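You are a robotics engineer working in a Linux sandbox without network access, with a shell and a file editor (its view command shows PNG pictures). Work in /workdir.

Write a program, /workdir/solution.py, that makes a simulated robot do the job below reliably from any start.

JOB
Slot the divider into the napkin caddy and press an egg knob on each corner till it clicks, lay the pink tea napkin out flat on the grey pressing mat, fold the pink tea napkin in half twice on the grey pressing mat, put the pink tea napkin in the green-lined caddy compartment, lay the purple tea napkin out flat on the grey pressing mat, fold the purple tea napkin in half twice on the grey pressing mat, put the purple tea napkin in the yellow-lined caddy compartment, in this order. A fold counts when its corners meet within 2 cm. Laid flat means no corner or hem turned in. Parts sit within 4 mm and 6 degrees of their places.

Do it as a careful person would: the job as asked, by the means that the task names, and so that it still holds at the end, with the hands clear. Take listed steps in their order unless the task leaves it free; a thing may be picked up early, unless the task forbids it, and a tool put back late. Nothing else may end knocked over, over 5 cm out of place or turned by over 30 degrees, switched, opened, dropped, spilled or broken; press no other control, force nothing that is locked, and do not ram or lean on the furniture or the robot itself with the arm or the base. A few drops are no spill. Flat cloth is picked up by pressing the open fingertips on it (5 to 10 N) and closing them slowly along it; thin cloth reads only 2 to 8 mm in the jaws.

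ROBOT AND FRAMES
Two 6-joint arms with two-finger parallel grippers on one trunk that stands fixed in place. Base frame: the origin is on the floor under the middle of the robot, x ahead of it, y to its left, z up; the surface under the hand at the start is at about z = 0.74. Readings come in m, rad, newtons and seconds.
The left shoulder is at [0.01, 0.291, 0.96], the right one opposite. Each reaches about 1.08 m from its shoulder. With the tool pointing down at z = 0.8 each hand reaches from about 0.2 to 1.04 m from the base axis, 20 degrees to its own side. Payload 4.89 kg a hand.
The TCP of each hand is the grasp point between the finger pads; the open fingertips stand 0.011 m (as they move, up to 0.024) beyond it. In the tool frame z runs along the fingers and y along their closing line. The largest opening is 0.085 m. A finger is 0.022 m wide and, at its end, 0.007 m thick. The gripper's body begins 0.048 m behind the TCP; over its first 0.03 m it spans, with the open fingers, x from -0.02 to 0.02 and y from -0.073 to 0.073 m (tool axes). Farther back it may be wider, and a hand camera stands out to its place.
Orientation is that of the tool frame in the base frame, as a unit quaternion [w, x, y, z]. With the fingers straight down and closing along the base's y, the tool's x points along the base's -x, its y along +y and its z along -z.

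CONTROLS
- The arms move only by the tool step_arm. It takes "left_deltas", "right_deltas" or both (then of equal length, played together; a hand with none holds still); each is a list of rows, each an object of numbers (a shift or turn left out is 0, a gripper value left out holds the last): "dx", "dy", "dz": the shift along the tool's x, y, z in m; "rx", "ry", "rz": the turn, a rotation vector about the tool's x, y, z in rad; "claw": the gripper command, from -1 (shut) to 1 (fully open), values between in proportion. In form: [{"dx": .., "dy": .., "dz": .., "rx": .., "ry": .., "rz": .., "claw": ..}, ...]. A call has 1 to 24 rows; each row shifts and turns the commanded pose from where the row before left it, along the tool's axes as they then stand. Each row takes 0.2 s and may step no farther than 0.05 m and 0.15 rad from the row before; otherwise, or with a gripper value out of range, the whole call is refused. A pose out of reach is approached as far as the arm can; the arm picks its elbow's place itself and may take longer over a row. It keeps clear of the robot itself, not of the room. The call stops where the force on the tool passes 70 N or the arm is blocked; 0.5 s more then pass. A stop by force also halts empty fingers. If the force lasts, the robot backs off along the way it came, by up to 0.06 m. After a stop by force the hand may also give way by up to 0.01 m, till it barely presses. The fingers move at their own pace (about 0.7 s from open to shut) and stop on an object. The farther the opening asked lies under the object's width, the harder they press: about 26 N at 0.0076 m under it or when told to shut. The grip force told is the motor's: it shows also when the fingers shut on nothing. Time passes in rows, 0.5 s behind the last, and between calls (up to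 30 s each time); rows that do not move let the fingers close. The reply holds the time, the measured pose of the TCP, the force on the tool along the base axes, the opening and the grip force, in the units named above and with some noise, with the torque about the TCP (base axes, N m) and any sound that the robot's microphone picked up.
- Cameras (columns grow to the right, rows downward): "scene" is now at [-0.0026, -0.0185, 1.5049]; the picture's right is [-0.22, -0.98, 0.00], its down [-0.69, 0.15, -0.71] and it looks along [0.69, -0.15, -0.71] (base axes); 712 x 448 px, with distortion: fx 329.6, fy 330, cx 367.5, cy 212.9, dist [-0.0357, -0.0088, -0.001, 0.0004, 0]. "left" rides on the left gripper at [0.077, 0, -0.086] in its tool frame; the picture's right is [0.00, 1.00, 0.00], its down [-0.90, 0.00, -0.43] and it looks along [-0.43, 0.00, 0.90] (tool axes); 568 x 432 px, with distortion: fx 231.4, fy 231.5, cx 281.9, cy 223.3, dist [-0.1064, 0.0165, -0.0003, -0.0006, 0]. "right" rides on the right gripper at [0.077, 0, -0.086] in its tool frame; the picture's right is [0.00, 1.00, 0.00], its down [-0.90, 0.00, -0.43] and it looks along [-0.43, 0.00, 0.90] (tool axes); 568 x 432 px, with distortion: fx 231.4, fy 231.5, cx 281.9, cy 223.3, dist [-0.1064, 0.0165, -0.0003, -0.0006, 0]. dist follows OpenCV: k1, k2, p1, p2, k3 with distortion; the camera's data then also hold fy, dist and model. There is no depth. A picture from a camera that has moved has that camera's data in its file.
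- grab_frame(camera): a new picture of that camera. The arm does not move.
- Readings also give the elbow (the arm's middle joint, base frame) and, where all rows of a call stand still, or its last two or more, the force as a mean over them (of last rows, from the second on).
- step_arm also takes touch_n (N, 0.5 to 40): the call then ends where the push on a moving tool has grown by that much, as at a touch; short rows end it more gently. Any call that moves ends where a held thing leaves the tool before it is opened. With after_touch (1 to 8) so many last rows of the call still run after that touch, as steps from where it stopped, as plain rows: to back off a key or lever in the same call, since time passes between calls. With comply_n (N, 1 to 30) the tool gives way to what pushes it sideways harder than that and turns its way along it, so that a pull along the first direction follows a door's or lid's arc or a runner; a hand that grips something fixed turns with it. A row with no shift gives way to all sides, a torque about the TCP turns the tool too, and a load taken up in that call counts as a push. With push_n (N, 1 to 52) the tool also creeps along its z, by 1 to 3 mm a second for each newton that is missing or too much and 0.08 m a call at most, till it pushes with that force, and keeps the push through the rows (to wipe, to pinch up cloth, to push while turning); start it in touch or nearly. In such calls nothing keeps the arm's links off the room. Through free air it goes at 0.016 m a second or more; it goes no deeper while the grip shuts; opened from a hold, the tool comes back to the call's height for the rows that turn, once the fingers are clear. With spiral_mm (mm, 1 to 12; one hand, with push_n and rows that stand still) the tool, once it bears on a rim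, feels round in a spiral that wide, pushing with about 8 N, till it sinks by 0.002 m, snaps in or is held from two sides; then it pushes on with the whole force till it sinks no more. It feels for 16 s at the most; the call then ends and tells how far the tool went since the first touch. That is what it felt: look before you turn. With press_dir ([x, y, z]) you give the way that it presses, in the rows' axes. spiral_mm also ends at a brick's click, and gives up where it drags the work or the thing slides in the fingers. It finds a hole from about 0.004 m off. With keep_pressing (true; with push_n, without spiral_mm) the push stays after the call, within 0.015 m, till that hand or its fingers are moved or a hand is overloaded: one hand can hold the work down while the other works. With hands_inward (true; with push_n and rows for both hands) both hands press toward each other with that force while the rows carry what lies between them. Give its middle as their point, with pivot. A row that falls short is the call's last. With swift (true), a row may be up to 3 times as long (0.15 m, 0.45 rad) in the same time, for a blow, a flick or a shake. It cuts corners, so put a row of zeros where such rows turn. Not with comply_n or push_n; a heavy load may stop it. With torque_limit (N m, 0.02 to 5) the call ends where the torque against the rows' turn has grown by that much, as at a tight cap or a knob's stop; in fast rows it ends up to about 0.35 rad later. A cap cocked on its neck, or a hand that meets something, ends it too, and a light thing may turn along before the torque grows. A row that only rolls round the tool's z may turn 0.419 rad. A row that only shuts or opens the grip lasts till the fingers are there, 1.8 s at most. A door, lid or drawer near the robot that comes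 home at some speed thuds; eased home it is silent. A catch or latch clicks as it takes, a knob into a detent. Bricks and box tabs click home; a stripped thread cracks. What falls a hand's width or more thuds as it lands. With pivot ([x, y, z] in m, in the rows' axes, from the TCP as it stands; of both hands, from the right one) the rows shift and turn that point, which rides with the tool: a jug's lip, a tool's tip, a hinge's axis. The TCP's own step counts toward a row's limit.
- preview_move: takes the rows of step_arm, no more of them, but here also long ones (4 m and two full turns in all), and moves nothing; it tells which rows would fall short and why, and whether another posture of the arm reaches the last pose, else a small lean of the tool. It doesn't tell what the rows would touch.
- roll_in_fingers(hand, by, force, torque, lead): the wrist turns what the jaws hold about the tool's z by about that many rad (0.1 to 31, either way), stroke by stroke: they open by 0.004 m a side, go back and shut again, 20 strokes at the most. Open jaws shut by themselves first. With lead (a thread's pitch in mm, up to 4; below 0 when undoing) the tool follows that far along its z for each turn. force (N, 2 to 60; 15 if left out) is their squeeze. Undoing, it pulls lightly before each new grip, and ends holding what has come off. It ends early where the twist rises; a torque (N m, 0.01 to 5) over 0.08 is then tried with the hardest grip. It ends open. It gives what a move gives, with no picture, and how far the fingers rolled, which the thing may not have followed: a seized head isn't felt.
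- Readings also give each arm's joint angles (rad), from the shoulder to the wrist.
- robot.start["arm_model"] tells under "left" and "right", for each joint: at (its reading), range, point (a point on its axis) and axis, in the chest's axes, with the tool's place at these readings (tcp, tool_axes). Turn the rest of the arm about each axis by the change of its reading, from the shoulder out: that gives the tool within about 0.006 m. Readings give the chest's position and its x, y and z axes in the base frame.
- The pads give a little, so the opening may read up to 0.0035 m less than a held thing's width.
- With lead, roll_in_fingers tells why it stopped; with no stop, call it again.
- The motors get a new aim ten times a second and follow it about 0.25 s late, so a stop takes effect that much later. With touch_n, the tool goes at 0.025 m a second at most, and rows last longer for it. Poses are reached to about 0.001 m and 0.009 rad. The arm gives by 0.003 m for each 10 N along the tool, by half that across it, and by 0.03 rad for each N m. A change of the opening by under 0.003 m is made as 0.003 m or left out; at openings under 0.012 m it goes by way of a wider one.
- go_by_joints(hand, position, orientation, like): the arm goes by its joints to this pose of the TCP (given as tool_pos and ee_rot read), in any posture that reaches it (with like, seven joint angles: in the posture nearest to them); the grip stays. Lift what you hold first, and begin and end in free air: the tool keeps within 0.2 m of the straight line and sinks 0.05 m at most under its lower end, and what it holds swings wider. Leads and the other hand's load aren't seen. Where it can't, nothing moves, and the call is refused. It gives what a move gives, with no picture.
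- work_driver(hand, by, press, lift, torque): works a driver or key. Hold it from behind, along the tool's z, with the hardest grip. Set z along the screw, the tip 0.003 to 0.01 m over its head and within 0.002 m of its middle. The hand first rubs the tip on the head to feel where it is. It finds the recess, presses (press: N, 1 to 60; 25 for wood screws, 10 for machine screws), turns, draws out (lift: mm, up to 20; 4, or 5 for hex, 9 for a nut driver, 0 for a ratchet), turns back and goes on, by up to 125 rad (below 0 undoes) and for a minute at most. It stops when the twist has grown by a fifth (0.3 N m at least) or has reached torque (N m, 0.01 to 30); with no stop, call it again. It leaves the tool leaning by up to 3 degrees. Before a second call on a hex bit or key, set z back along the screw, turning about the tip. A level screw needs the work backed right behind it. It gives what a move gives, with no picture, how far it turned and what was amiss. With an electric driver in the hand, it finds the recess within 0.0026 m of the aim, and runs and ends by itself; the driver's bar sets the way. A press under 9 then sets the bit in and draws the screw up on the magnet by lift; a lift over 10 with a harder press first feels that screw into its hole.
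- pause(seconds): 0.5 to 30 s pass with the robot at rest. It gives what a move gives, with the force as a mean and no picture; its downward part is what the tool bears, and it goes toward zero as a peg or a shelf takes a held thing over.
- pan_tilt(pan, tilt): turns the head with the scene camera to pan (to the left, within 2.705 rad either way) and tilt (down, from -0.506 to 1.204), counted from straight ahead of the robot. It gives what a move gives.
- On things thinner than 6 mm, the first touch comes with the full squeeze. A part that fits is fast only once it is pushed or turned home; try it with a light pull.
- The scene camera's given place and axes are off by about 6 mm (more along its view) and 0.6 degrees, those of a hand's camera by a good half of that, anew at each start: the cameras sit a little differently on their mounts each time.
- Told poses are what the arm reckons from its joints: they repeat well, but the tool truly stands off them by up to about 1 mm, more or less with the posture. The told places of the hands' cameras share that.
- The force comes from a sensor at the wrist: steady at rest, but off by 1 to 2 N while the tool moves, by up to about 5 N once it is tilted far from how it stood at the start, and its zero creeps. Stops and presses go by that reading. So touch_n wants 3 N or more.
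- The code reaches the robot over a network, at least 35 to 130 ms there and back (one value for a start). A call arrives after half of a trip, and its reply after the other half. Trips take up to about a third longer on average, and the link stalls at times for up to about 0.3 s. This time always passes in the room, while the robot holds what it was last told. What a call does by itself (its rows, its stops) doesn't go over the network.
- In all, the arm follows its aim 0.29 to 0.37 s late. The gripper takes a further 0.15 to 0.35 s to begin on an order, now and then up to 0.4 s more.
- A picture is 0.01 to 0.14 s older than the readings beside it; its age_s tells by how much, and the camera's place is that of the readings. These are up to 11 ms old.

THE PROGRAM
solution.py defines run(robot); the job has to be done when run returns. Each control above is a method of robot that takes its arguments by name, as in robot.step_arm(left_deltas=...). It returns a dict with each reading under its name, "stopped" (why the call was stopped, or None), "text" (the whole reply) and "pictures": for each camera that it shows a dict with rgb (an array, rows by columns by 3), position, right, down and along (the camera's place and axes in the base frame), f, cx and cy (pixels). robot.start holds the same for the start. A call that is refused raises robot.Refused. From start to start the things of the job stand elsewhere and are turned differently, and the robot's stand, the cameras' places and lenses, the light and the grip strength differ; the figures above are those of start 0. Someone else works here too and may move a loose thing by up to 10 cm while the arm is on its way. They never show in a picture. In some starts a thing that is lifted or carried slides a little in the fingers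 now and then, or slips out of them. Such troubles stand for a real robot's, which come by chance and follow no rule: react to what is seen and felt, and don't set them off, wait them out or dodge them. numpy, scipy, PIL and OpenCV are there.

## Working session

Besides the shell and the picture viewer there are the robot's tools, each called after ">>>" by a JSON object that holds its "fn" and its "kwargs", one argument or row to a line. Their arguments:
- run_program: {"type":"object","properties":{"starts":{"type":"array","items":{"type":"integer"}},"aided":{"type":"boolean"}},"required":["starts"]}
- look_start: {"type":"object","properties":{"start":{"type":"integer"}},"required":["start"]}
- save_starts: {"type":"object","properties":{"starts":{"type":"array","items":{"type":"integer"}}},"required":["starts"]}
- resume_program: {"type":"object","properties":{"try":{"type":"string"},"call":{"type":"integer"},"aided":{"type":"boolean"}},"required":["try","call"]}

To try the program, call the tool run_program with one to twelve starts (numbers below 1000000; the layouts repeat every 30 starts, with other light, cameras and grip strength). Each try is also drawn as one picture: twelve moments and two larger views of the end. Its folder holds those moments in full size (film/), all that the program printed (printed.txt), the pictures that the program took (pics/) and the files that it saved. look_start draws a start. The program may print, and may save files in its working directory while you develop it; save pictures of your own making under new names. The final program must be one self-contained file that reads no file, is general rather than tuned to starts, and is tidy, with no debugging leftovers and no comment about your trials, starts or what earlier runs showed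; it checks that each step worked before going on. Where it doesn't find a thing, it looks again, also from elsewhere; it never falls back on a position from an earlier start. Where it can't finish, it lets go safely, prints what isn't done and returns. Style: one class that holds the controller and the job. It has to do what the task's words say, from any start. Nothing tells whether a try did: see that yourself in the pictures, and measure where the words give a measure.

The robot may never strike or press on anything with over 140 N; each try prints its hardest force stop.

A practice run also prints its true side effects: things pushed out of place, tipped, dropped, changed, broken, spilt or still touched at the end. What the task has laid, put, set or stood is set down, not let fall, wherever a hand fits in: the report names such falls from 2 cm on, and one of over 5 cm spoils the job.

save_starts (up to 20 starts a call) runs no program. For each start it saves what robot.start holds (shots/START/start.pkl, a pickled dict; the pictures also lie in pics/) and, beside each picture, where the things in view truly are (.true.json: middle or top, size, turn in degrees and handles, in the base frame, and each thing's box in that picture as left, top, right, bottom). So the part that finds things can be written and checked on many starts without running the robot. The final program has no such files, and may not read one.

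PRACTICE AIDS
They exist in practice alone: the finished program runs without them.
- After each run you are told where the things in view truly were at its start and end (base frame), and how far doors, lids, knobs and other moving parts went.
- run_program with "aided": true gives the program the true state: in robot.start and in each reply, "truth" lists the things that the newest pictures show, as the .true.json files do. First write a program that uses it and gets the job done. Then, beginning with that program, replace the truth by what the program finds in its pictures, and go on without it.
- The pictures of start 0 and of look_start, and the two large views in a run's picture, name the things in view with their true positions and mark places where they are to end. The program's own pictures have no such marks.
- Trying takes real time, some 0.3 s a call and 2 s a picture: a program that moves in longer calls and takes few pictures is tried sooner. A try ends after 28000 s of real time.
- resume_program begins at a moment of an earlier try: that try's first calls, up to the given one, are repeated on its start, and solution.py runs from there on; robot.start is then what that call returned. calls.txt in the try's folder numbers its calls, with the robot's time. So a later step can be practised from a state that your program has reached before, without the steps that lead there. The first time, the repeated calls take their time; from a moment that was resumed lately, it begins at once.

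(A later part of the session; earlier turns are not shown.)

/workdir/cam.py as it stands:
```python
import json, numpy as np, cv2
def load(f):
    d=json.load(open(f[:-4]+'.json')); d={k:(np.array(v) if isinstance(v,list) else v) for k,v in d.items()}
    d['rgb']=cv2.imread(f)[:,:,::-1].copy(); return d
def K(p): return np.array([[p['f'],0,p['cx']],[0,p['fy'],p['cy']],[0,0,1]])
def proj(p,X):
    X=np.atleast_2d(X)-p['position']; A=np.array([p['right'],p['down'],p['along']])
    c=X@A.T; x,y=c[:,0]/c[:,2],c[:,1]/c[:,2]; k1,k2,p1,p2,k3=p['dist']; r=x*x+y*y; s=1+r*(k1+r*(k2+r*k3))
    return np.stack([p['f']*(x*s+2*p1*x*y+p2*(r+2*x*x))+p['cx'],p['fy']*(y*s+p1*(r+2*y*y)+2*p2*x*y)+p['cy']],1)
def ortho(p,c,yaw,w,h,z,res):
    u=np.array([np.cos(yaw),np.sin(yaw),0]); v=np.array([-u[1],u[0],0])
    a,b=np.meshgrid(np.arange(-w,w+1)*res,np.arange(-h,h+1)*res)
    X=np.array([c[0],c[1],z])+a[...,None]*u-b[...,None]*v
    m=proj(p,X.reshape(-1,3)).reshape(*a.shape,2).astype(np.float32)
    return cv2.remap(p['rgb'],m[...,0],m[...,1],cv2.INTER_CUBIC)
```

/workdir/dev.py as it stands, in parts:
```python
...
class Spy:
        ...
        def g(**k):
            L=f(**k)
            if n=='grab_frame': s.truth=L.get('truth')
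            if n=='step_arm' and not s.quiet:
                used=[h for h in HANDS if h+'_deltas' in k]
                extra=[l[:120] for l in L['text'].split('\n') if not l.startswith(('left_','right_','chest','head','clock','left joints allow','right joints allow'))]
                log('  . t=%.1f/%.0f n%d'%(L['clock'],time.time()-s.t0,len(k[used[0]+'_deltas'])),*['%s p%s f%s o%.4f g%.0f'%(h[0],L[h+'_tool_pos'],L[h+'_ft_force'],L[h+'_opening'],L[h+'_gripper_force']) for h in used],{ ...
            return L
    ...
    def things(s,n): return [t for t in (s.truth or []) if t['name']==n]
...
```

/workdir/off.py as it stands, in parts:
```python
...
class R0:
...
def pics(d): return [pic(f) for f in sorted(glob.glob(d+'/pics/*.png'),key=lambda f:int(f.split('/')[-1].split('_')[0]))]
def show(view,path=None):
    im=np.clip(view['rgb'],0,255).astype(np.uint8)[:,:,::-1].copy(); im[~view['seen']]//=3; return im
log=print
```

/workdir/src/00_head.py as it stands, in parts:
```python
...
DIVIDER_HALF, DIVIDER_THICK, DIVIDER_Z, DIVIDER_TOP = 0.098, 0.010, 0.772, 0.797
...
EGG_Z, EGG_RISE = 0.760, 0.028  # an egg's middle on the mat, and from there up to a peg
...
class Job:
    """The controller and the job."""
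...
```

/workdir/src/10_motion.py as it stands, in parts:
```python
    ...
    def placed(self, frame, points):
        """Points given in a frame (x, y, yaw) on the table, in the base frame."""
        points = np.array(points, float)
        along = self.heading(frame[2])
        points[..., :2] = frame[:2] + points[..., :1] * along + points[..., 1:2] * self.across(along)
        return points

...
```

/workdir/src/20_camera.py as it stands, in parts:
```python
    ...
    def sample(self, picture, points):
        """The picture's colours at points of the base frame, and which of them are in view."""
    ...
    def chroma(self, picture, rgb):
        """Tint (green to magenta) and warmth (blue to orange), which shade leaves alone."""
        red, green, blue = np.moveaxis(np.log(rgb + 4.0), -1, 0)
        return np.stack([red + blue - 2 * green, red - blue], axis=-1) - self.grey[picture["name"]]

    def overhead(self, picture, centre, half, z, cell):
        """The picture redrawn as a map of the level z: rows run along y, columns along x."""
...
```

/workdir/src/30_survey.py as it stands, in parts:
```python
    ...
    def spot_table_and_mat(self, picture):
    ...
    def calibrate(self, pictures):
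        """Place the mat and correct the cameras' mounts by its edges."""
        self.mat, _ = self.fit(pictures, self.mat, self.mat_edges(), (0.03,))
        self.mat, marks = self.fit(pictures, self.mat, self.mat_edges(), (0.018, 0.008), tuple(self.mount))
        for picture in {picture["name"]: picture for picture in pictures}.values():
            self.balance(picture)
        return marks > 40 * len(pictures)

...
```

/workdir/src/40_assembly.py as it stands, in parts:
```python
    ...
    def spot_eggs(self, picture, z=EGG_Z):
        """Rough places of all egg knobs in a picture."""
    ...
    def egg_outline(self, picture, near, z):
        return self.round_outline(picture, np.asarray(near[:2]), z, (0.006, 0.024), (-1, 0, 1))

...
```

```bash
cd /workdir && cat src/00_head.py src/10_motion.py src/20_camera.py
```

```text
"""Assemble the napkin caddy, then flatten, fold and stow two tea napkins.

A hand's pose is (x, y, z, yaw, lean): yaw turns the downward tool about the
vertical, lean tips it about the closing line, away from the camera's side.
"""
import cv2
import numpy as np
from scipy.optimize import least_squares
from scipy.spatial.transform import Rotation

HANDS = ("left", "right")
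SIDE = {"left": 1.0, "right": -1.0}

# Arm and gripper geometry (m).
SHOULDER = (0.06, 0.42, 0.96)
ARM_SPAN, ARM_OFFSET, WRIST_LINK, TOOL_LENGTH = 0.809, 0.134, 0.1, 0.242
HAND_CAMERA = np.array([0.077, 0.0, -0.086])
JAW = 0.085
TIP = 0.0245

# The things of the job (m).
TABLE_Z, MAT_Z, MAT_HALF = 0.740, 0.745, 0.19
RIM_Z, LINING_Z, PEG_Z = 0.773, 0.748, 0.7765
CADDY_HALF = (0.206, 0.098)
PEG = (0.196, 0.085)
COMPARTMENT = 0.096
DIVIDER_HALF, DIVIDER_THICK, DIVIDER_Z, DIVIDER_TOP = 0.098, 0.010, 0.772, 0.797
SLOT_RISE = 0.007  # from the mat up to the slots' floor
EGG_Z, EGG_RISE = 0.760, 0.028  # an egg's middle on the mat, and from there up to a peg
EGG_HOLD = 0.015  # the TCP above a held egg's middle
NAPKIN = 0.30

# Colours as (tint, warmth) against the mat's grey: least and most of each.
COLOURS = {
    "wood": ((-0.32, -0.07), (0.22, 0.70)),
    "grey": ((-0.12, 0.12), (-0.25, 0.18)),
    "green": ((-1.30, -0.45), (-0.20, 0.50)),
    "yellow": ((-1.50, -0.42), (0.62, 2.00)),
    "brown": ((-0.10, 0.25), (0.36, 1.30)),
    "blue": ((-0.40, 0.08), (-1.30, -0.32)),
    "pink": ((0.21, 2.00), (0.02, 2.00)),
    "purple": ((0.25, 2.00), (-0.90, 0.12)),
}


class Job:
    """The controller and the job."""

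    class Stuck(Exception):
        """A step cannot be finished."""

    def __init__(self, robot):
        self.robot = robot
        self.reading = robot.start
        self.aim, self.pose = {}, {}
        for hand in HANDS:
            self.pose[hand] = np.zeros(5)
            self.resync(hand)
        self.mount = {camera: np.zeros(6) for camera in ("scene",) + HANDS}
        self.grey = {camera: np.array([0.05, 0.15]) for camera in self.mount}
        self.heard = set()
        self.table = self.mat = self.caddy = None

    # ------------------------------------------------------------ geometry

    @staticmethod
    def wrap(angle, period=2 * np.pi):
        return (angle + period / 2) % period - period / 2

    @staticmethod
    def heading(angle):
        return np.array([np.cos(angle), np.sin(angle)])

    @staticmethod
    def bearing(vector):
        return float(np.arctan2(vector[1], vector[0]))

    @staticmethod
    def unit(vector):
        return vector / max(np.linalg.norm(vector), 1e-9)

    @staticmethod
    def across(vector):
        return np.array([-vector[1], vector[0]])

    @staticmethod
    def rotation(yaw, lean):
        return Rotation.from_euler("ZY", [yaw, np.pi - lean])

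    def placed(self, frame, points):
        """Points given in a frame (x, y, yaw) on the table, in the base frame."""
        points = np.array(points, float)
        along = self.heading(frame[2])
        points[..., :2] = frame[:2] + points[..., :1] * along + points[..., 1:2] * self.across(along)
        return points

    def outward(self, hand, point):
        """Bearing of the arm's plane when the hand stands over a point."""
        offset = np.asarray(point[:2]) - [SHOULDER[0], SIDE[hand] * SHOULDER[1]]
        return self.bearing(offset) + SIDE[hand] * np.arcsin(min(ARM_OFFSET / np.linalg.norm(offset), 1.0))

    def reachable(self, hand, pose):
        tool = self.rotation(*pose[3:5]).apply([0, 0, 1.0])
        wrist = np.asarray(pose[:3]) - TOOL_LENGTH * tool
        plane = self.outward(hand, wrist)
        normal = np.append(self.across(self.heading(plane)), 0.0)
        link = np.cross(tool, normal)
        if np.linalg.norm(link) < 0.5 or abs(pose[3] - plane) > 2.9:
            return False
        shoulder = np.array(SHOULDER) * [1, SIDE[hand], 1]
        span = wrist - WRIST_LINK * self.unit(link) + SIDE[hand] * ARM_OFFSET * normal - shoulder
        return 0.2 < np.linalg.norm(span) < ARM_SPAN

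    def within_reach(self, hand, pose):
        """The pose, drawn toward the shoulder as far as it needs."""
        pose = np.array(pose, float)
        for _ in range(60):
            if self.reachable(hand, pose):
                break
            pose[:2] -= 0.01 * self.heading(self.outward(hand, pose))
        return pose

    # -------------------------------------------------------------- motion

    def measured(self, hand):
        w, x, y, z = self.reading[hand + "_ee_rot"]
        return np.array(self.reading[hand + "_tool_pos"]), Rotation.from_quat([x, y, z, w])

    def opening(self, hand):
        return self.reading[hand + "_opening"]

    def resync(self, hand):
        """Take the commanded pose to be the measured one."""
        position, rotation = self.aim[hand] = self.measured(hand)
        closing, tool = rotation.apply([[0, 1.0, 0], [0, 0, 1.0]])
        yaw = self.bearing(closing) - np.pi / 2
        yaw = self.pose[hand][3] + self.wrap(yaw - self.pose[hand][3])
        self.pose[hand] = np.array([*position, yaw, np.arctan2(tool[:2] @ self.heading(yaw), -tool[2])])

    def move(self, paths, jaws=None, step=0.048, rest=0, **options):
        """Take each hand through its poses, in step with the other; True if all rows ran."""
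        paths = {hand: np.vstack([self.pose[hand], path]) for hand, path in paths.items()}
        legs = np.array([np.diff(path, axis=0) for path in paths.values()])
        counts = np.maximum(np.linalg.norm(legs[..., :3], axis=2) / step,
                            np.linalg.norm(legs[..., 3:], axis=2) / 0.135).max(axis=0)
        counts = np.maximum(np.ceil(counts - 1e-6), 1).astype(int)
        stations = {}
        for hand, path in paths.items():
            parts = [np.linspace(a, b, n + 1)[1:] for a, b, n in zip(path, path[1:], counts)]
            stations[hand] = np.vstack(parts + [path[-1]] * rest)
        total = counts.sum() + rest
        for first in range(0, total, 24):
            if not self.play({hand: rows[first:first + 24] for hand, rows in stations.items()}, jaws, options):
                return False
        return True

    def play(self, stations, jaws, options):
        """One step_arm call with a row for each station; jaws is one width or one a row."""
        deltas = {}
        for hand, poses in stations.items():
            rows = deltas[hand + "_deltas"] = []
            for index, pose in enumerate(poses):
                position, rotation = self.aim[hand]
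                self.aim[hand] = (pose[:3], self.rotation(*pose[3:]))
                shift = rotation.inv().apply(pose[:3] - position)
                turn = (rotation.inv() * self.aim[hand][1]).as_rotvec()
                rows.append(dict(zip(("dx", "dy", "dz", "rx", "ry", "rz"), map(float, [*shift, *turn]))))
                if jaws is not None:
                    width = np.broadcast_to(jaws, len(poses))[index]
                    rows[-1]["claw"] = float(np.clip(2 * width / JAW - 1, -1, 1))
            self.pose[hand] = np.array(poses[-1])
        self.reading = self.robot.step_arm(**deltas, **options)
        self.heard.update(sound for sound in ("snap",) if sound in self.reading["text"])
        whole = not self.reading["stopped"] and "out of reach" not in self.reading["text"]
        for hand in stations:
            astray = np.linalg.norm(self.measured(hand)[0] - self.aim[hand][0]) > 0.004
            free = np.linalg.norm(self.reading[hand + "_ft_force"]) < 5.0
            if not whole or (astray and free):
                self.resync(hand)
        return whole

    def arrive(self, hand, pose, jaws=None):
        """Go to a pose and take out what the readings show to be left over."""
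        pose = np.array(pose, float)
        self.move({hand: [pose]}, jaws, rest=1)
        for _ in range(3):
            position, rotation = self.measured(hand)
            turn = (rotation.inv() * self.rotation(*pose[3:])).magnitude()
            if np.linalg.norm(position - pose[:3]) < 0.0006 and turn < 0.007:
                break
            self.resync(hand)
            self.move({hand: [pose]}, rest=1)

    def shifted(self, hand, dz):
        return self.pose[hand] + [0, 0, dz, 0, 0]

    def set_jaws(self, hands, width):
        self.move({hand: [self.pose[hand]] for hand in hands}, width)

    def travel(self, goals, jaws=None, clearance=0.90):
        """Go to poses by way of a height that clears everything on the table."""
        paths = {}
        for hand, goal in goals.items():
            start, over = self.pose[hand].copy(), np.array(goal, float)
            start[2], over[2] = max(start[2], clearance), max(over[2], clearance)
            paths[hand] = [self.within_reach(hand, start), self.within_reach(hand, over), goal]
        return self.move(paths, jaws, rest=1)

    def parking(self, hand):
        return np.array([0.46, SIDE[hand] * 0.56, 1.08, 0.0, 0.0])

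    def park(self, hands=HANDS):
        away = {hand: self.parking(hand) for hand in hands
                if np.linalg.norm(self.pose[hand] - self.parking(hand)) > 0.02}
        if away:
            self.travel(away)

    # ------------------------------------------------------------- cameras

    def shoot(self, camera):
        return dict(self.robot.grab_frame(camera=camera)["pictures"][camera], name=camera,
                    jaws=self.opening(camera) if camera in HANDS else None)

    def viewpoint(self, hand, target, height, yaw):
        """A pose from which the hand's camera sees a point clear of the fingers."""
        for back in np.arange(0.0, 0.5, 0.01):
            offset = back * self.heading(self.outward(hand, target))
            lean = np.arctan2(offset @ self.heading(yaw), height) - 0.14
            lens = np.append(np.asarray(target[:2]) - offset, MAT_Z + height)
            pose = np.array([*(lens - self.rotation(yaw, lean).apply(HAND_CAMERA)), yaw, lean])
            if self.reachable(hand, pose):
                break
        return pose

    def look(self, hand, target, height, yaw):
        empty = self.reading[hand + "_gripper_force"] < 1.0
        self.travel({hand: self.viewpoint(hand, target, height, yaw)}, JAW if empty else None, 0.86)
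        return self.shoot(hand)

    def lens(self, picture):
        """The camera's place and axes (rows: right, down, along), with its mount's error taken out."""
        axes = np.array([picture["right"], picture["down"], picture["along"]])
        error = self.mount[picture["name"]]
        return picture["position"] + error[:3] @ axes, Rotation.from_rotvec(error[3:]).as_matrix() @ axes

    def project(self, picture, points):
        """Pixels of points in the base frame; those outside the lens's field get (-1, -1)."""
        position, axes = self.lens(picture)
        local = (np.asarray(points) - position) @ axes.T
        x, y = (local[..., i] / np.maximum(local[..., 2], 1e-3) for i in (0, 1))
        k1, k2, p1, p2, k3 = picture["dist"]
        r2 = x * x + y * y
        gain = 1 + r2 * (k1 + r2 * (k2 + r2 * k3))
        u = picture["f"] * (x * gain + 2 * p1 * x * y + p2 * (r2 + 2 * x * x)) + picture["cx"]
        v = picture["fy"] * (y * gain + 2 * p2 * x * y + p1 * (r2 + 2 * y * y)) + picture["cy"]
        return np.where((r2 < 3.2)[..., None], np.stack([u, v], axis=-1), -1.0)

    def on_plane(self, picture, pixels, z):
        """Where the rays of pixels meet the level z."""
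        matrix = np.array([[picture["f"], 0, picture["cx"]], [0, picture["fy"], picture["cy"]], [0, 0, 1.0]])
        pixels = np.asarray(pixels, float)
        flat = cv2.undistortPointsIter(pixels.reshape(-1, 1, 2), matrix, np.asarray(picture["dist"], float),
                                       None, None, (cv2.TERM_CRITERIA_COUNT, 30, 0))[:, 0]
        position, axes = self.lens(picture)
        rays = np.column_stack([flat, np.ones(len(flat))]) @ axes
        return (position + rays * ((z - position[2]) / rays[:, 2:]))[:, :2].reshape(pixels.shape)

    def sample(self, picture, points):
        """The picture's colours at points of the base frame, and which of them are in view."""
        pixels = self.project(picture, points).astype(np.float32)
        u, v = pixels[..., 0], pixels[..., 1]
        rows, columns = picture["rgb"].shape[:2]
        seen = (u > 1) & (u < columns - 2) & (v > 1) & (v < rows - 2)
        if picture["name"] in HANDS:
            aside, below = np.abs(u - picture["cx"]), v - picture["cy"]
            gap = 1700 * picture["jaws"] / 2 - 8
            seen &= (below < np.maximum(8, 0.75 * (aside - gap - 45))) | ((aside < gap) & (below < 120))
        return cv2.remap(picture["rgb"].astype(np.float32), u, v, cv2.INTER_LINEAR), seen

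    def chroma(self, picture, rgb):
        """Tint (green to magenta) and warmth (blue to orange), which shade leaves alone."""
        red, green, blue = np.moveaxis(np.log(rgb + 4.0), -1, 0)
        return np.stack([red + blue - 2 * green, red - blue], axis=-1) - self.grey[picture["name"]]

    def overhead(self, picture, centre, half, z, cell):
        """The picture redrawn as a map of the level z: rows run along y, columns along x."""
        steps = np.arange(-round(half / cell), round(half / cell) + 1) * cell
        x, y = np.meshgrid(centre[0] + steps, centre[1] + steps)
        rgb, seen = self.sample(picture, np.stack([x, y, np.full_like(x, z)], axis=-1))
        rgb = cv2.GaussianBlur(rgb, (0, 0), 0.8)
        return dict(rgb=rgb, chroma=self.chroma(picture, rgb), seen=seen, cell=cell,
                    xy=np.stack([x, y], axis=-1))

    @staticmethod
    def coloured(view, colour):
        low, high = np.array(COLOURS[colour]).T
        within = np.all((view["chroma"] > low) & (view["chroma"] < high), axis=-1)
        return within & view["seen"] & (view["rgb"].max(axis=-1) > 45)

    @staticmethod
    def inside(view, polygon):
        mask = np.zeros(view["seen"].shape, np.uint8)
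        cv2.fillPoly(mask, [np.round((polygon - view["xy"][0, 0]) / view["cell"]).astype(np.int32)], 1)
        return mask > 0

    @staticmethod
    def blobs(view, mask, least, smooth=0.0):
        """Connected patches of at least that area and thicker than smooth, largest first."""
        size = 2 * int(smooth / view["cell"] / 2) + 1
        kernel = cv2.getStructuringElement(cv2.MORPH_ELLIPSE, (size, size))
        mask = cv2.morphologyEx(mask.astype(np.uint8), cv2.MORPH_OPEN, kernel)
        count, labels, stats, _ = cv2.connectedComponentsWithStats(mask)
        areas = stats[:, cv2.CC_STAT_AREA] * view["cell"] ** 2
        return [labels == i for i in sorted(range(1, count), key=lambda i: -areas[i]) if areas[i] >= least]

    @staticmethod
    def hull(points):
        return cv2.convexHull(np.asarray(points, np.float32))[:, 0].astype(float)

    @staticmethod
    def box(points):
        """Middle, half sides (the longer first) and bearing of the smallest box round points."""
        centre, size, angle = cv2.minAreaRect(np.asarray(points, np.float32))
        return np.array(centre), np.sort(size)[::-1] / 2, np.radians(angle + 90 * (size[0] < size[1]))

    # ------------------------------------------------- fitting to outlines

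    @staticmethod
    def rectangle(centre, half, low, high, weights):
        """Edges of a rectangle: ends, outward normal, the level that shows from outside and from
        inside, and the mix of red, green and blue that rises outward across them."""
        edges = []
        for normal in np.array([[1.0, 0], [0, 1], [-1, 0], [0, -1]]):
            middle, run = centre + normal * half, normal[::-1] * (np.array(half) - 0.015)
            edges.append((middle - run, middle + run, normal, low, high, np.array(weights, float)))
        return edges

    def edge_marks(self, picture, frame, edges, reach):
        """Pixels at which the picture shows the edges of a thing that stands near frame."""
        steps = np.linspace(-reach, reach, 41)
        eye = self.lens(picture)[0][:2] - frame[:2]
        eye = np.array([eye @ self.heading(frame[2]), eye @ self.across(self.heading(frame[2]))])
        marks = []
        for start, end, normal, outer, inner, weights in edges:
            z = outer if (eye - start) @ normal > 0 else inner
            local = np.linspace(start, end, 30)[:, None] + steps[:, None] * normal
            points = self.placed(frame, np.concatenate([local, np.full(local.shape[:2] + (1,), z)], axis=-1))
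            rgb, seen = self.sample(picture, points)
            profile = cv2.GaussianBlur((rgb @ weights).astype(np.float32), (0, 0), 1.5, sigmaY=0.01)
            slope = np.gradient(profile, axis=1)
            rows, peak = np.arange(len(slope)), slope[:, 3:-3].argmax(axis=1) + 3
            left, top, right = (slope[rows, peak + i] for i in (-1, 0, 1))
            rise = profile[rows, np.minimum(peak + 6, 40)] - profile[rows, np.maximum(peak - 6, 0)]
            good = seen.all(axis=1) & (rise > 12) & (top > left) & (top > right)
            part = 0.5 * (left - right) / np.minimum(left - 2 * top + right, -1e-6)
            found = points[rows, peak] + part[:, None] * (points[rows, peak + 1] - points[rows, peak])
            if good.sum() >= 4:
                marks.append((picture, self.project(picture, found[good]), z, normal, start @ normal))
        return marks

    def fit(self, pictures, frame, edges, reaches, calibrate=()):
        """Refine a thing's frame, and the mounts of the cameras named, on its edges in pictures.
        Returns the frame and how many marks lie on the edges."""
        def misses(values):
            for index, camera in enumerate(calibrate):
                self.mount[camera] = values[3 + 6 * index:9 + 6 * index]
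            gaps = [(self.on_plane(picture, pixels, z) - values[:2])
                    @ self.placed(np.array([0, 0, values[2]]), normal) - offset
                    for picture, pixels, z, normal, offset in marks]
            return np.concatenate(gaps + [values[3:] * 0.15, (values[:3] - frame) * 0.01]) * 1000

        values = np.concatenate([frame] + [self.mount[camera] for camera in calibrate])
        for reach in reaches:
            marks = [mark for picture in pictures for mark in self.edge_marks(picture, values[:3], edges, reach)]
            if not marks:
                return frame, 0
            values = least_squares(misses, values, loss="soft_l1", f_scale=reach * 50, x_scale=0.01).x
        return values[:3], int(np.sum(np.abs(misses(values)[:-len(values)]) < 2.0))

    def round_outline(self, picture, centre, z, radii, weights):
        """Fit an ellipse to the rim of a round thing at the level z, across which a mix of red, green
        and blue falls. Returns its middle, half axes (the longer first) and bearing, or None."""
        steps = np.linspace(*radii, 40)
        rays = self.heading(np.linspace(0, 2 * np.pi, 48, endpoint=False)).T
        for _ in range(3):
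            points = centre + rays[:, None] * steps[:, None]
            rgb, _ = self.sample(picture, np.concatenate([points, np.full((48, 40, 1), z)], axis=-1))
            profile = cv2.GaussianBlur((rgb @ weights).astype(np.float32), (0, 0), 1.5, sigmaY=0.7)
            if np.median(profile[:, 0] - profile[:, -1]) < 8:
                return None
            rim = points[np.arange(48), np.gradient(profile, axis=1).argmin(axis=1)]
            for keep in (42, 36, 36):
                middle, size, angle = cv2.fitEllipse((1000 * rim).astype(np.float32))
                local = self.placed(np.array([0, 0, -np.radians(angle)]), 1000 * rim - middle)
                rim = rim[np.argsort(np.abs(np.linalg.norm(2 * local / size, axis=1) - 1))[:keep]]
            if not np.linalg.norm(np.array(middle) / 1000 - centre) < radii[1]:
                return None
            centre = np.array(middle) / 1000
        return centre, np.sort(size)[::-1] / 2000, np.radians(angle + 90 * (size[0] < size[1]))
```

```bash
cd /workdir && cat src/30_survey.py src/40_assembly.py src/99_run.py
```

```text
    # -------------------------------------------------------------- survey

    def mat_edges(self):
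        return self.rectangle(np.zeros(2), (MAT_HALF, MAT_HALF), TABLE_Z, MAT_Z, (1, 0, -1))

    def caddy_edges(self):
        edges = self.rectangle(np.zeros(2), CADDY_HALF, TABLE_Z, RIM_Z, (1, 0, -1))
        for sign in (1, -1):
            lining = self.rectangle(np.array([sign * COMPARTMENT, 0]), (0.09, 0.09), RIM_Z, LINING_Z, (0, -1, 1))
            for start, end, normal, outer, inner, weights in lining:
                on_floor = normal[0] == -sign
                edges.append((start, end, normal, inner if on_floor else outer, inner, weights))
        return edges

    def table_view(self, picture, z=MAT_Z, cell=0.003):
        return self.overhead(picture, (0.75, -0.1), 0.95, z, cell)

    def spot_table_and_mat(self, picture):
        view = self.table_view(picture, cell=0.004)
        wood = self.blobs(view, self.coloured(view, "wood") & (view["xy"][..., 0] < 1.3), 0.01, 0.02)
        if not wood:
            return False
        light = np.median(view["rgb"][wood[0]][:, 1])
        wood = [part for part in wood if np.median(view["rgb"][part][:, 1]) > 0.7 * light]
        self.table = self.hull(view["xy"][np.any(wood, axis=0)])
        grey = self.coloured(view, "grey") & self.inside(view, self.table)
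        grey = cv2.morphologyEx(grey.astype(np.uint8), cv2.MORPH_CLOSE, np.ones((3, 3), np.uint8))
        for patch in self.blobs(view, grey, 0.05, 0.035):
            centre, half, yaw = self.box(view["xy"][patch])
            if np.abs(half - MAT_HALF).max() < 0.035:
                self.mat = np.array([*centre, self.wrap(yaw, np.pi / 2)])
                return True
        return False

    def balance(self, picture):
        """Take the camera's colour cast from the mat."""
        view = self.overhead(picture, self.mat, MAT_HALF - 0.02, MAT_Z, 0.005)
        if view["seen"].mean() > 0.3:
            self.grey[picture["name"]] += np.median(view["chroma"][view["seen"]], axis=0)

    def calibrate(self, pictures):
        """Place the mat and correct the cameras' mounts by its edges."""
        self.mat, _ = self.fit(pictures, self.mat, self.mat_edges(), (0.03,))
        self.mat, marks = self.fit(pictures, self.mat, self.mat_edges(), (0.018, 0.008), tuple(self.mount))
        for picture in {picture["name"]: picture for picture in pictures}.values():
            self.balance(picture)
        return marks > 40 * len(pictures)

    def survey(self):
        self.park()
        pan, tilt = self.reading["head pan, tilt"]
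        for turn in (0.0, 0.3, -0.3):
            if turn:
                self.reading = self.robot.pan_tilt(pan=pan + turn, tilt=tilt)
            pictures = [self.shoot("scene")]
            if not self.spot_table_and_mat(pictures[0]):
                continue
            for hand in HANDS:
                for swing, height in ((1.0, 0.39), (0.0, 0.32), (-1.0, 0.39)):
                    yaw = self.outward(hand, self.mat) - SIDE[hand] * swing
                    pictures.append(self.look(hand, self.mat, height, yaw))
                self.park([hand])
            if self.calibrate(pictures):
                return
        raise self.Stuck("the pressing mat was not found")

    def spot_caddy(self, picture):
        """The caddy's rough frame, with x toward the green lining."""
        view = self.table_view(picture, LINING_Z + 0.01, 0.004)
        on_table = self.inside(view, self.table)
        linings = [self.blobs(view, self.coloured(view, colour) & on_table, 0.006, 0.015)
                   for colour in ("green", "yellow")]
        if not all(linings):
            return None
        green, yellow = (view["xy"][found[0]].mean(axis=0) for found in linings)
        return np.array([*(green + yellow) / 2, self.bearing(green - yellow)])

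    def views_of_table(self):
        """Pictures that cover the table between them, taken one by one as they are asked for."""
        self.park()
        yield self.shoot("scene")
        for hand, aside in (("right", 0.0), ("right", -0.36), ("left", 0.34)):
            self.park([other for other in HANDS if other != hand])
            for ahead in (0.0, 0.22):
                target = self.mat[:2] + [ahead, aside]
                yield self.look(hand, target, 0.38, self.outward(hand, target))

    def locate_caddy(self):
        """Measure the caddy's frame from above, where it was last seen or wherever it is now."""
        def guesses():
            if self.caddy is not None:
                yield self.caddy
            yield from map(self.spot_caddy, self.views_of_table())

        for guess in guesses():
            for _ in range(0 if guess is None else 2):
                self.park(["left"])
                picture = self.look("right", guess, 0.30, self.wrap(guess[2], np.pi) + np.pi / 2)
                rough = self.spot_caddy(picture)
                if rough is None:
                    break
                frame, marks = self.fit([picture], rough, self.caddy_edges(), (0.025, 0.01, 0.005))
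                if marks > 130 and np.linalg.norm(frame[:2] - guess[:2]) < 0.04:
                    self.caddy = frame
                    return
                guess = rough
        raise self.Stuck("the caddy was not found")

    # ------------------------------------------------------------- divider

    def spot_divider(self, picture):
        """Middle, half sides and bearing of the divider's outline in a picture, or None."""
        view = self.table_view(picture, DIVIDER_Z, 0.002)
        brown = self.coloured(view, "brown") & self.inside(view, self.table)
        for patch in self.blobs(view, brown, 0.001, 0.005):
            centre, half, _ = self.box(view["xy"][patch])
            near = self.overhead(picture, centre, 0.13, DIVIDER_Z, 0.0007)
            redness = near["rgb"] @ [1, -1, 0] - near["rgb"][..., 1] * (np.exp(np.mean(self.grey[picture["name"]])) - 1)
            board = self.coloured(near, "brown") & self.inside(near, self.hull(view["xy"][patch]))
            if not board.any():
                continue
            solid = (redness > 0.5 * np.median(redness[board])) & (near["chroma"][..., 0] > -0.1) & near["seen"]
            for part in self.blobs(near, solid, 0.001, 0.004):
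                centre, half, bearing = self.box(near["xy"][part])
                if (part & board).any() and abs(half[0] - DIVIDER_HALF) < 0.02 and half[1] < 0.04:
                    return centre, half, bearing
        return None

    def locate_divider(self, guess=None):
        """The divider's outline from straight above."""
        def guesses():
            yield guess
            yield from map(self.spot_divider, self.views_of_table())

        for found in guesses():
            for _ in range(0 if found is None else 3):
                self.park(["left"])
                picture = self.look("right", found[0], 0.24, self.wrap(found[2] + np.pi / 2, np.pi))
                found = self.spot_divider(picture)
                if found is None:
                    break
                if np.linalg.norm(self.lens(picture)[0][:2] - found[0]) < 0.012:
                    return found
        raise self.Stuck("the divider was not found")

    def slot_error(self, divider):
        """How far the divider's outline is from the slots, and by what angle."""
        return (np.linalg.norm(divider[0] - self.caddy[:2]),
                abs(self.wrap(divider[2] - self.caddy[2] - np.pi / 2, np.pi)))

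    def slot_divider(self):
        divider, home = None, False
        for _ in range(6):
            self.locate_caddy()
            divider = self.locate_divider(divider)
            gap, turn = self.slot_error(divider)
            if home and gap < 0.003 and turn < 0.04:
                return
            if divider[1][1] > 0.015:
                raise self.Stuck("the divider lies on its side")
            home = self.carry_divider(divider, in_slots=gap < 0.03)
            divider = (self.caddy[:2], None, self.caddy[2] + np.pi / 2)
        raise self.Stuck("the divider does not sit in its slots")

    def carry_divider(self, divider, in_slots):
        """Take the divider by its arch and push it into the slots; True if it went all the way down."""
        seat = DIVIDER_TOP + SLOT_RISE
        yaw = self.wrap(divider[2] - np.pi / 2, np.pi) + np.pi / 2
        grasp = np.array([*divider[0], seat if in_slots else DIVIDER_TOP, yaw, 0.0])
        self.travel({"right": grasp + [0, 0, 0.04, 0, 0]}, jaws=0.032, clearance=0.86)
        self.arrive("right", grasp)
        self.set_jaws(["right"], 0.0)
        if abs(self.opening("right") - DIVIDER_THICK) > 0.004:
            self.let_go("right", 0.032)
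            return False
        over = np.array([*self.caddy[:2], seat + 0.03, yaw + self.wrap(self.caddy[2] + np.pi / 2 - yaw, np.pi), 0.0])
        self.travel({"right": over}, clearance=0.86)
        if self.opening("right") > 0.004:
            self.arrive("right", over)
            self.move({"right": [self.shifted("right", -0.036)]}, touch_n=5.0)
            options = {"spiral_mm": 5} if self.pose["right"][2] > seat + 0.012 else {}
            self.move({"right": [self.pose["right"]]}, rest=3, push_n=15.0, **options)
        home = self.measured("right")[0][2] < seat + 0.002
        self.let_go("right", 0.032)
        return home

    def let_go(self, hand, width, lift=0.05):
        """Ease off any push, open and rise."""
        self.resync(hand)
        self.set_jaws([hand], width)
        self.move({hand: [self.within_reach(hand, self.shifted(hand, lift))]}, rest=1)

    # ---------------------------------------------------------------- eggs

    def pegs(self):
        """The four pegs, the farthest from the shoulder first."""
        pegs = self.placed(self.caddy, [[a * PEG[0], b * PEG[1]] for a in (1, -1) for b in (1, -1)])
        return pegs

    def spot_eggs(self, picture, z=EGG_Z):
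        """Rough places of all egg knobs in a picture."""
        view = self.table_view(picture, z, 0.002)
        blueness = (view["rgb"] @ [-1, 0, 1]).astype(np.float32)
        standout = cv2.morphologyEx(blueness, cv2.MORPH_TOPHAT, np.ones((21, 21), np.uint8))
        blue = self.coloured(view, "blue") & (standout > 25) & self.inside(view, self.table)
        return [view["xy"][patch].mean(axis=0) for patch in self.blobs(view, blue, 1.5e-4, 0.006)
                if patch.sum() * view["cell"] ** 2 < 2e-3]

    def egg_outline(self, picture, near, z):
        return self.round_outline(picture, np.asarray(near[:2]), z, (0.006, 0.024), (-1, 0, 1))

    def loose_eggs(self, picture):
        return [egg for egg in self.spot_eggs(picture)
                if np.linalg.norm(self.pegs() - egg, axis=1).min() > 0.03
                or self.egg_outline(picture, egg, EGG_Z) and not self.near_peg(picture, egg)]

    def near_peg(self, picture, egg):
        """Whether an egg seen at that place on the table's level would be on a peg at a peg's level."""
        raised = self.on_plane(picture, self.project(picture, np.append(egg, EGG_Z)), EGG_Z + EGG_RISE)
        return np.linalg.norm(self.pegs() - raised, axis=1).min() < 0.008

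    def locate_egg(self):
        """A loose egg's outline from straight above: the one farthest from the robot."""
        def pictures():
            yield self.look("right", self.mat, 0.32, self.outward("right", self.mat))
            yield from self.views_of_table()

        for picture in pictures():
            eggs = [egg for egg in self.spot_eggs(picture) if not self.near_peg(picture, egg)]
            for egg in sorted(eggs, key=lambda egg: egg[0]):
                for _ in range(2):
                    self.park(["left"])
                    close = self.look("right", egg, 0.17, self.outward("right", egg))
                    seen = [other for other in self.spot_eggs(close) if not self.near_peg(close, other)]
                    nearest = min(seen, key=lambda other: np.linalg.norm(other - egg), default=None)
                    outline = None if nearest is None else self.egg_outline(close, nearest, EGG_Z)
                    if outline is None:
                        break
                    if np.linalg.norm(outline[0] - egg) < 0.015:
                        return outline
                    egg = outline[0]
        raise self.Stuck("no loose egg knob was found")

    def egg_pose(self, centre, z, yaw, lean):
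        """The hand's pose with an egg's middle at that place."""
        return np.array([*(centre - EGG_HOLD * np.tan(lean) * self.heading(yaw)), z + EGG_HOLD, yaw, lean])

    def peg_attitude(self, *places):
        """Yaw (from outward) and the least lean with which the hand can work at all these places."""
        for swing, lean in [(0.0, lean) for lean in (0.0, 0.1, 0.2, 0.3, 0.4)] + \
                           [(2.88, -lean) for lean in np.arange(0.4, 0.95, 0.05)]:
            if all(self.reachable("right", self.egg_pose(place, z, self.outward("right", place) + swing, lean))
                   for place in places for z in (EGG_Z, EGG_Z + EGG_RISE + 0.015)):
                return swing, lean
        raise self.Stuck("a corner of the caddy is out of reach")

    def held_egg(self, picture):
        """Where the held egg's middle is, from the TCP in the tool's axes, or None without one."""
        position, rotation = self.measured("right")
        z = position[2] - EGG_HOLD
        expected = position[:2] + EGG_HOLD * np.tan(self.pose["right"][4]) * self.heading(self.pose["right"][3])
        outline = self.egg_outline(picture, expected, z) if self.opening("right") > 0.018 else None
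        return None if outline is None else rotation.inv().apply(np.append(outline[0], z) - position)

    def backed(self, pose, distance):
        """A pose drawn back along the fingers."""
        return pose - np.append(self.rotation(*pose[3:]).apply([0, 0, distance]), [0, 0])

    def sight_peg(self, index, swing, lean):
        """Bring the hand up to a peg and measure its place there; with the picture."""
        for _ in range(3):
            peg = self.pegs()[index]
            pose = self.egg_pose(peg, EGG_Z + EGG_RISE + 0.008, self.outward("right", peg) + swing, lean)
            self.travel({"right": self.backed(pose, 0.04)}, clearance=0.86)
            picture = self.shoot("right")
            outline = self.round_outline(picture, peg, PEG_Z, (0.001, 0.007), (1, -0.5, -0.8))
            if outline and np.linalg.norm(outline[0] - peg) < 0.004 and 0.002 < outline[1][1] < 0.0045:
                return outline[0], picture
            self.locate_caddy()
        return self.pegs()[index], picture

    def fit_egg(self, index):
        """Fetch an egg and press it on a peg; True if it clicked."""
        centre, half, bearing = self.locate_egg()
        swing, lean = self.peg_attitude(centre, self.pegs()[index])
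        grasp = self.egg_pose(centre, EGG_Z, self.outward("right", centre) + swing, lean)
        self.travel({"right": grasp + [0, 0, 0.04, 0, 0]}, jaws=0.046, clearance=0.86)
        self.arrive("right", grasp)
        grip = self.measured("right")[1].inv().apply(np.append(centre, EGG_Z) - self.measured("right")[0]) * [1, 0, 1]
        self.set_jaws(["right"], 0.0)
        taken = self.held_egg(self.shoot("right"))
        if taken is None:
            self.let_go("right", 0.046)
            return False
        peg, picture = self.sight_peg(index, swing, lean)
        carried = self.held_egg(picture)
        log('egg', centre, half, 'grip', grip, 'taken', taken, 'carried', carried, 'peg', peg, peg - self.pegs()[index])
        if carried is None:
            return False
        if np.linalg.norm(carried - taken) > 0.0012:
            self.travel({"right": grasp + [0, 0, 0.02, 0, 0]}, clearance=0.86)
            self.move({"right": [self.shifted("right", -0.022)]}, touch_n=3.0)
            self.let_go("right", 0.046)
            return False
        pose = self.pose["right"].copy()
        pose[:3] = np.append(peg, EGG_Z + EGG_RISE + 0.012) - self.rotation(*pose[3:]).apply(grip)
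        self.arrive("right", pose)
        self.heard.clear()
        self.move({"right": [self.shifted("right", -0.016)]}, touch_n=4.0)
        self.press_down("right", 28.0, spiral_mm=4)
        self.let_go("right", 0.046, 0.04)
        for _ in range(2):
            if "snap" not in self.heard and self.egg_on_peg(peg):
                self.thumb(peg, pose[3], lean)
        return "snap" in self.heard

    def press_down(self, hand, force, rest=2, **options):
        down = self.aim[hand][1].inv().apply([0, 0, -1.0])
        self.move({hand: [self.pose[hand]]}, rest=rest, push_n=force, press_dir=down.tolist(), **options)

    def egg_on_peg(self, peg):
        outline = self.egg_outline(self.shoot("right"), peg, EGG_Z + EGG_RISE)
        return outline is not None and np.linalg.norm(outline[0] - peg) < 0.006

    def thumb(self, peg, yaw, lean):
        """Press a seated egg home from above with the shut fingertips."""
        touch = np.array([-0.009 * np.sign(lean) * (abs(lean) > 0.05), 0, TIP])
        top = np.append(peg, EGG_Z + EGG_RISE + 0.016 + 0.014) - self.rotation(yaw, lean).apply(touch)
        self.set_jaws(["right"], 0.0)
        self.arrive("right", [*top, yaw, lean])
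        self.move({"right": [self.shifted("right", -0.02)]}, touch_n=4.0)
        self.press_down("right", 32.0, rest=6)
        self.move({"right": [self.within_reach("right", self.shifted("right", 0.05))]}, rest=1)
        self.set_jaws(["right"], 0.046)

    def fit_eggs(self):
        for index in range(4):
            for _ in range(5):
                if self.fit_egg(index):
                    break
                self.locate_caddy()
            else:
                raise self.Stuck("an egg knob did not click on")


def run(robot):
    Job(robot).run()
```

```bash
cd /workdir && cat off.py t1.py truth.py mont.py && cat e3.py && nproc && free -g
```

```text
import glob, pickle, importlib.util, numpy as np, cv2, time
import cam
from truth import things
np.set_printoptions(precision=4, suppress=True, linewidth=170)
src=''.join(open(f).read() for f in sorted(glob.glob('/workdir/src/*.py')))
exec(compile(src,'job','exec'))
class R0:
    def __init__(s,n): s.start=pickle.load(open(f'/workdir/shots/{n%30}/start.pkl','rb'))
def pic(f,jaws=0.085): return dict(cam.load(f),name=f.split('_')[-1][:-4],jaws=jaws)
def pics(d): return [pic(f) for f in sorted(glob.glob(d+'/pics/*.png'),key=lambda f:int(f.split('/')[-1].split('_')[0]))]
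def show(view,path=None):
    im=np.clip(view['rgb'],0,255).astype(np.uint8)[:,:,::-1].copy(); im[~view['seen']]//=3; return im
log=print
from off import *
for s in (0,4,5,13,17,28):
    P=pics(f'runs/011_start{s}')[3:]; g=things(s); j=Job(R0(s)); t=time.time()
    j.spot_table_and_mat(P[5]); j.calibrate(P[2:9]); d=g('caddy divider')[0]
    for p in (P[5],P[7],P[9]):
        t=time.time(); f=j.spot_divider(p); print(s,p['name'],None if f is None else ((f[0]-d['centre'][:2])*1000,f[1]*1000,np.degrees(j.wrap(f[2]-np.radians(d['yaw']),np.pi)).round(1)),time.time()-t)
    e=[]
    T=np.array([t['centre'][:2] for t in g('egg knob')])
    for p in P[2:9]+[P[9]]:
        B=j.spot_eggs(p); O=[j.egg_outline(p,b,EGG_Z) for b in B]
        d=np.array([o[0]-T[np.argmin(np.linalg.norm(T-o[0],axis=1))] for o in O if o]); e.append((p['name'][0],len(B),len(d),(d.mean(0)*1000).round(1).tolist()))
    print('   eggs',e)
import json, numpy as np
def things(s):
    th={}
    for c in ['scene','left','right']:
        for t in json.load(open(f'/workdir/shots/{s%30}/pics/000_{c}.true.json'))['things']:
            th[(t['name'],tuple(t.get('centre',t.get('top'))))]=t
    return lambda n:[t for (m,c),t in sorted(th.items()) if m==n]
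import sys, cv2, numpy as np
# usage: mont.py out cols scale files...
out, cols, sc = sys.argv[1], int(sys.argv[2]), float(sys.argv[3])
ims=[]
for f in sys.argv[4:]:
    crop=None
    if ':' in f:
        f,c=f.split(':'); crop=[int(x) for x in c.split(',')]
    im=cv2.imread(f)
    if crop: im=im[crop[1]:crop[3],crop[0]:crop[2]]
    im=cv2.resize(im,None,fx=sc,fy=sc,interpolation=cv2.INTER_CUBIC if sc>1 else cv2.INTER_AREA)
    cv2.putText(im,f.split('/')[-1][:-4],(4,14),0,0.5,(0,255,255),1)
    ims.append(im)
H=max(i.shape[0] for i in ims); W=max(i.shape[1] for i in ims)
rows=(len(ims)+cols-1)//cols
M=np.zeros((H*rows,W*cols,3),np.uint8)
for k,i in enumerate(ims):
    M[k//cols*H:k//cols*H+i.shape[0],k%cols*W:k%cols*W+i.shape[1]]=i
cv2.imwrite(out,M)
def run(robot):
    r=Spy(robot); j=Job(r); g=r.things
    mat=np.array(g('grey pressing mat')[0]['top']); cad=g('napkin caddy')[0]; c=np.array(cad['centre'])
    naps=[np.array(t['centre']) for t in g('tea napkin')]
    dv=g('caddy divider')[0]
    j.park(['right'])
    for n in naps: j.look('left',n,0.26,j.outward('left',n))
    for dy,h in ((-1.0,0.40),(0,0.33),(1.0,0.40)): j.look('left',mat,h,j.outward('left',mat)+dy)
    j.park(['left']); j.shoot('scene')
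    for dy,h in ((1.0,0.40),(0,0.33),(-1.0,0.40)): j.look('right',mat,h,j.outward('right',mat)+dy)
    y=np.radians(dv['yaw']); j.look('right',dv['centre'],0.24,j.wrap(y+np.pi/2,np.pi))
    y=j.wrap(np.radians(cad['yaw'])+np.pi/2,np.pi)
    j.look('right',c,0.30,y+np.pi/2)
    j.look('right',c,0.36,y)
2
               total        used        free      shared  buff/cache   available
Mem:               3           0           3           0           0           3
Swap:              0           0           0
```

View /workdir/start0/pics/000_scene.png

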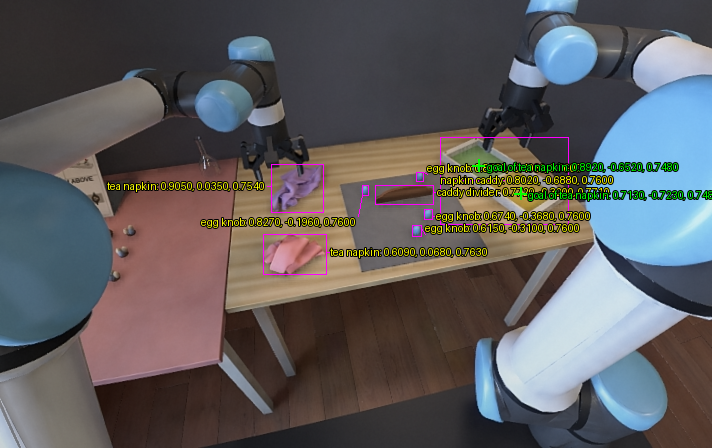

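```bash
cd /workdir && cat > t3.py <<'EOF'
from off import *
ims=[]
for s in (4,5,17):
    P=pics(f'runs/011_start{s}')[3:]; g=things(s); j=Job(R0(s))
    j.spot_table_and_mat(P[5]); j.calibrate(P[2:9])
    T=np.array([t['centre'][:2] for t in g('egg knob')])
    for k,p in enumerate(P[2:10]):
        for b in j.spot_eggs(p):
            d=np.linalg.norm(T-b,axis=1).min()
            o=j.egg_outline(p,b,EGG_Z)
            v=j.overhead(p,b,0.05,EGG_Z,0.0007)
            c=v['chroma'][71,71]
            if d>0.02:
                print(s,k,p['name'],b,None if o is None else o[1]*1000,c,v['rgb'][71,71]); ims.append(show(v))
            elif k==4: print('   ok',s,k,o[1]*1000,c,v['rgb'][71,71])
    if s==5:
        d=g('caddy divider')[0]
        v=j.overhead(P[9],d['centre'],0.13,DIVIDER_Z,0.0005); cv2.imwrite('tmp/div.png',show(v))
n=len(ims); print(n)
while len(ims)%6: ims.append(ims[0]*0)
cv2.imwrite('tmp/a.png',np.vstack([np.hstack(ims[i:i+6]) for i in range(0,len(ims),6)]))
EOF
python3 t3.py
```

```text
4 0 left [ 0.3263 -0.0097] [21.2699 17.0264] [ 0.0221 -0.3509] [159.6019 159.837  175.8931]
4 2 left [ 0.3263 -0.0096] [20.0333 17.7905] [ 0.0264 -0.3633] [147.3883 148.2187 164.54  ]
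   ok 4 4 [14.394  12.0165] [-0.144  -0.5013] [188.3497 228.5896 254.986 ]
   ok 4 4 [13.544  12.6147] [-0.1356 -0.511 ] [169.2923 205.6753 231.6033]
   ok 4 4 [14.1537 12.3643] [-0.1123 -0.5224] [115.2518 139.4359 159.9846]
   ok 4 4 [12.6428 11.8539] [-0.11   -0.5099] [144.2331 172.9787 197.3174]
4 4 right [ 0.3294 -0.0124] [18.6761 15.7416] [ 0.0201 -0.3313] [155.4174 159.1091 177.0894]
   ok 5 4 [15.0718 12.0164] [-0.1213 -0.5354] [123.0348 151.9175 186.0633]
   ok 5 4 [12.8907 11.8776] [-0.0818 -0.6396] [ 93.0576 119.0371 157.1475]
   ok 5 4 [13.7376 11.9832] [-0.1322 -0.435 ] [137.9863 162.6476 188.1407]
   ok 5 4 [12.2593 11.8821] [-0.1184 -0.477 ] [136.461  163.1872 194.2128]
5 5 right [ 0.5378 -0.2907] [28.066  12.5345] [ 0.0126 -0.3507] [123.545  129.4879 154.6348]
17 0 left [0.3212 0.0477] [22.8773 18.2719] [-0.016  -0.3357] [138.2449 138.4811 147.9924]
17 0 left [ 0.3181 -0.0611] [21.9973 16.9363] [ 0.0086 -0.3277] [119.0371 117.2483 126.4183]
17 2 left [0.3236 0.0533] [23.7152 16.9403] [ 0.0101 -0.3356] [152.2285 150.4523 162.9245]
17 3 scene [ 0.3069 -0.4179] [23.8206 12.9198] [-0.2225 -0.4754] [103.3344 133.4545 143.7562]
17 4 right [0.3208 0.0444] [21.8844 19.9681] [ 0.011  -0.3438] [146.9474 159.2035 182.3459]
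   ok 17 4 [12.7627 12.384 ] [-0.0902 -0.6854] [113.8084 154.94   200.6551]
   ok 17 4 [12.2058 11.9263] [-0.1007 -0.6486] [124.8121 167.5141 211.6815]
   ok 17 4 [14.0261 11.741 ] [-0.1187 -0.5349] [118.8344 151.9111 179.5672]
   ok 17 4 [11.04    7.3689] [-0.0956 -0.7414] [ 98.8066 139.0298 184.8838]
17 4 right [ 0.3162 -0.0568] [22.686  15.9118] [-0.0084 -0.3375] [126.7449 138.291  156.3913]
17 6 right [ 0.3194 -0.0596] [23.4968 16.3804] [ 0.0006 -0.3453] [114.6869 125.0897 142.7388]
11
```

View /workdir/tmp/a.png

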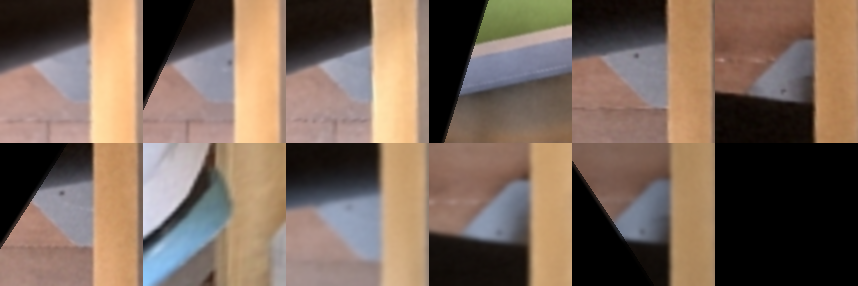

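View /workdir/tmp/div.png

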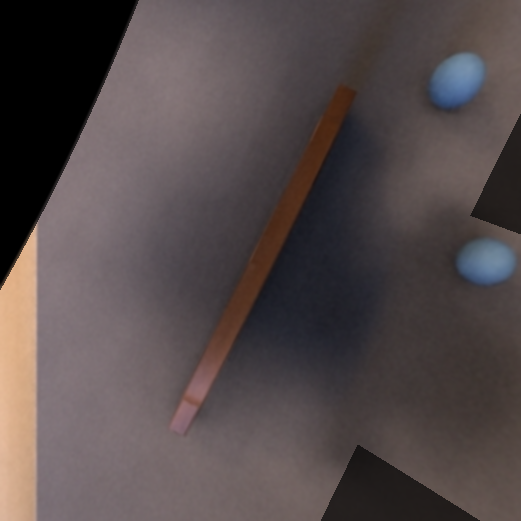

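```bash
cd /workdir && cat > t3.py <<'EOF'
from off import *
ims=[]
for s in (0,4,5,13,17,28):
    P=pics(f'runs/011_start{s}')[3:]; g=things(s); j=Job(R0(s))
    j.spot_table_and_mat(P[5]); j.calibrate(P[2:9])
    d=g('caddy divider')[0]; p=P[9]
    y=np.radians(d['yaw']); u=np.linspace(-0.12,0.12,481); w=np.linspace(-0.025,0.025,101)
    U,W=np.meshgrid(u,w); pts=j.placed(np.array([*d['centre'][:2],y]),np.stack([U,W,np.full_like(U,DIVIDER_Z)],-1))
    rgb,seen=j.sample(p,pts); rgb=cv2.GaussianBlur(rgb,(0,0),0.8); c=j.chroma(p,rgb)
    lr=np.log(rgb[...,0]+4)-np.log(rgb[...,1]+4); lr-=np.median(lr)
    g1=np.clip(lr*400+60,0,255).astype(np.uint8)
    ims.append(np.hstack([rgb.astype(np.uint8)[:,:,::-1],np.dstack([g1]*3)]))
    print(s,lr[50,40:445:15].round(2),np.percentile(lr[np.abs(W)>0.012],[1,99]))
cv2.imwrite('tmp/a.png',np.vstack(ims))
EOF
python3 t3.py
```

```text
0 [0.01 0.32 0.32 0.31 0.3  0.29 0.3  0.3  0.27 0.3  0.3  0.31 0.3  0.31 0.27 0.28 0.3  0.28 0.32 0.3  0.34 0.35 0.37 0.41 0.36 0.36 0.29] [-0.1299  0.0497]
4 [-0.03  0.24  0.26  0.31  0.27  0.28  0.29  0.3   0.29  0.27  0.27  0.25  0.27  0.27  0.31  0.31  0.39  0.36  0.34  0.36  0.39  0.38  0.4   0.4   0.33  0.39  0.37] [-0.0501  0.1139]
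5 [0.   0.14 0.17 0.28 0.19 0.22 0.26 0.32 0.34 0.34 0.38 0.39 0.39 0.42 0.37 0.42 0.44 0.43 0.42 0.42 0.41 0.44 0.47 0.47 0.48 0.48 0.44] [-0.1682  0.0176]
13 [-0.01  0.34  0.34  0.36  0.34  0.34  0.36  0.36  0.36  0.35  0.34  0.33  0.34  0.36  0.38  0.38  0.39  0.38  0.39  0.38  0.38  0.38  0.37  0.37  0.34  0.37  0.28] [-0.0564  0.0767]
17 [-0.03  0.27  0.29  0.3   0.3   0.3   0.32  0.31  0.3   0.28  0.27  0.24  0.23  0.22  0.22  0.25  0.26  0.29  0.31  0.35  0.35  0.36  0.39  0.4   0.39  0.39  0.2 ] [-0.0651  0.059 ]
28 [0.04 0.23 0.24 0.26 0.26 0.27 0.29 0.3  0.3  0.29 0.26 0.25 0.27 0.29 0.28 0.29 0.31 0.29 0.31 0.3  0.32 0.33 0.36 0.37 0.35 0.35 0.15] [-0.1411  0.044 ]
```

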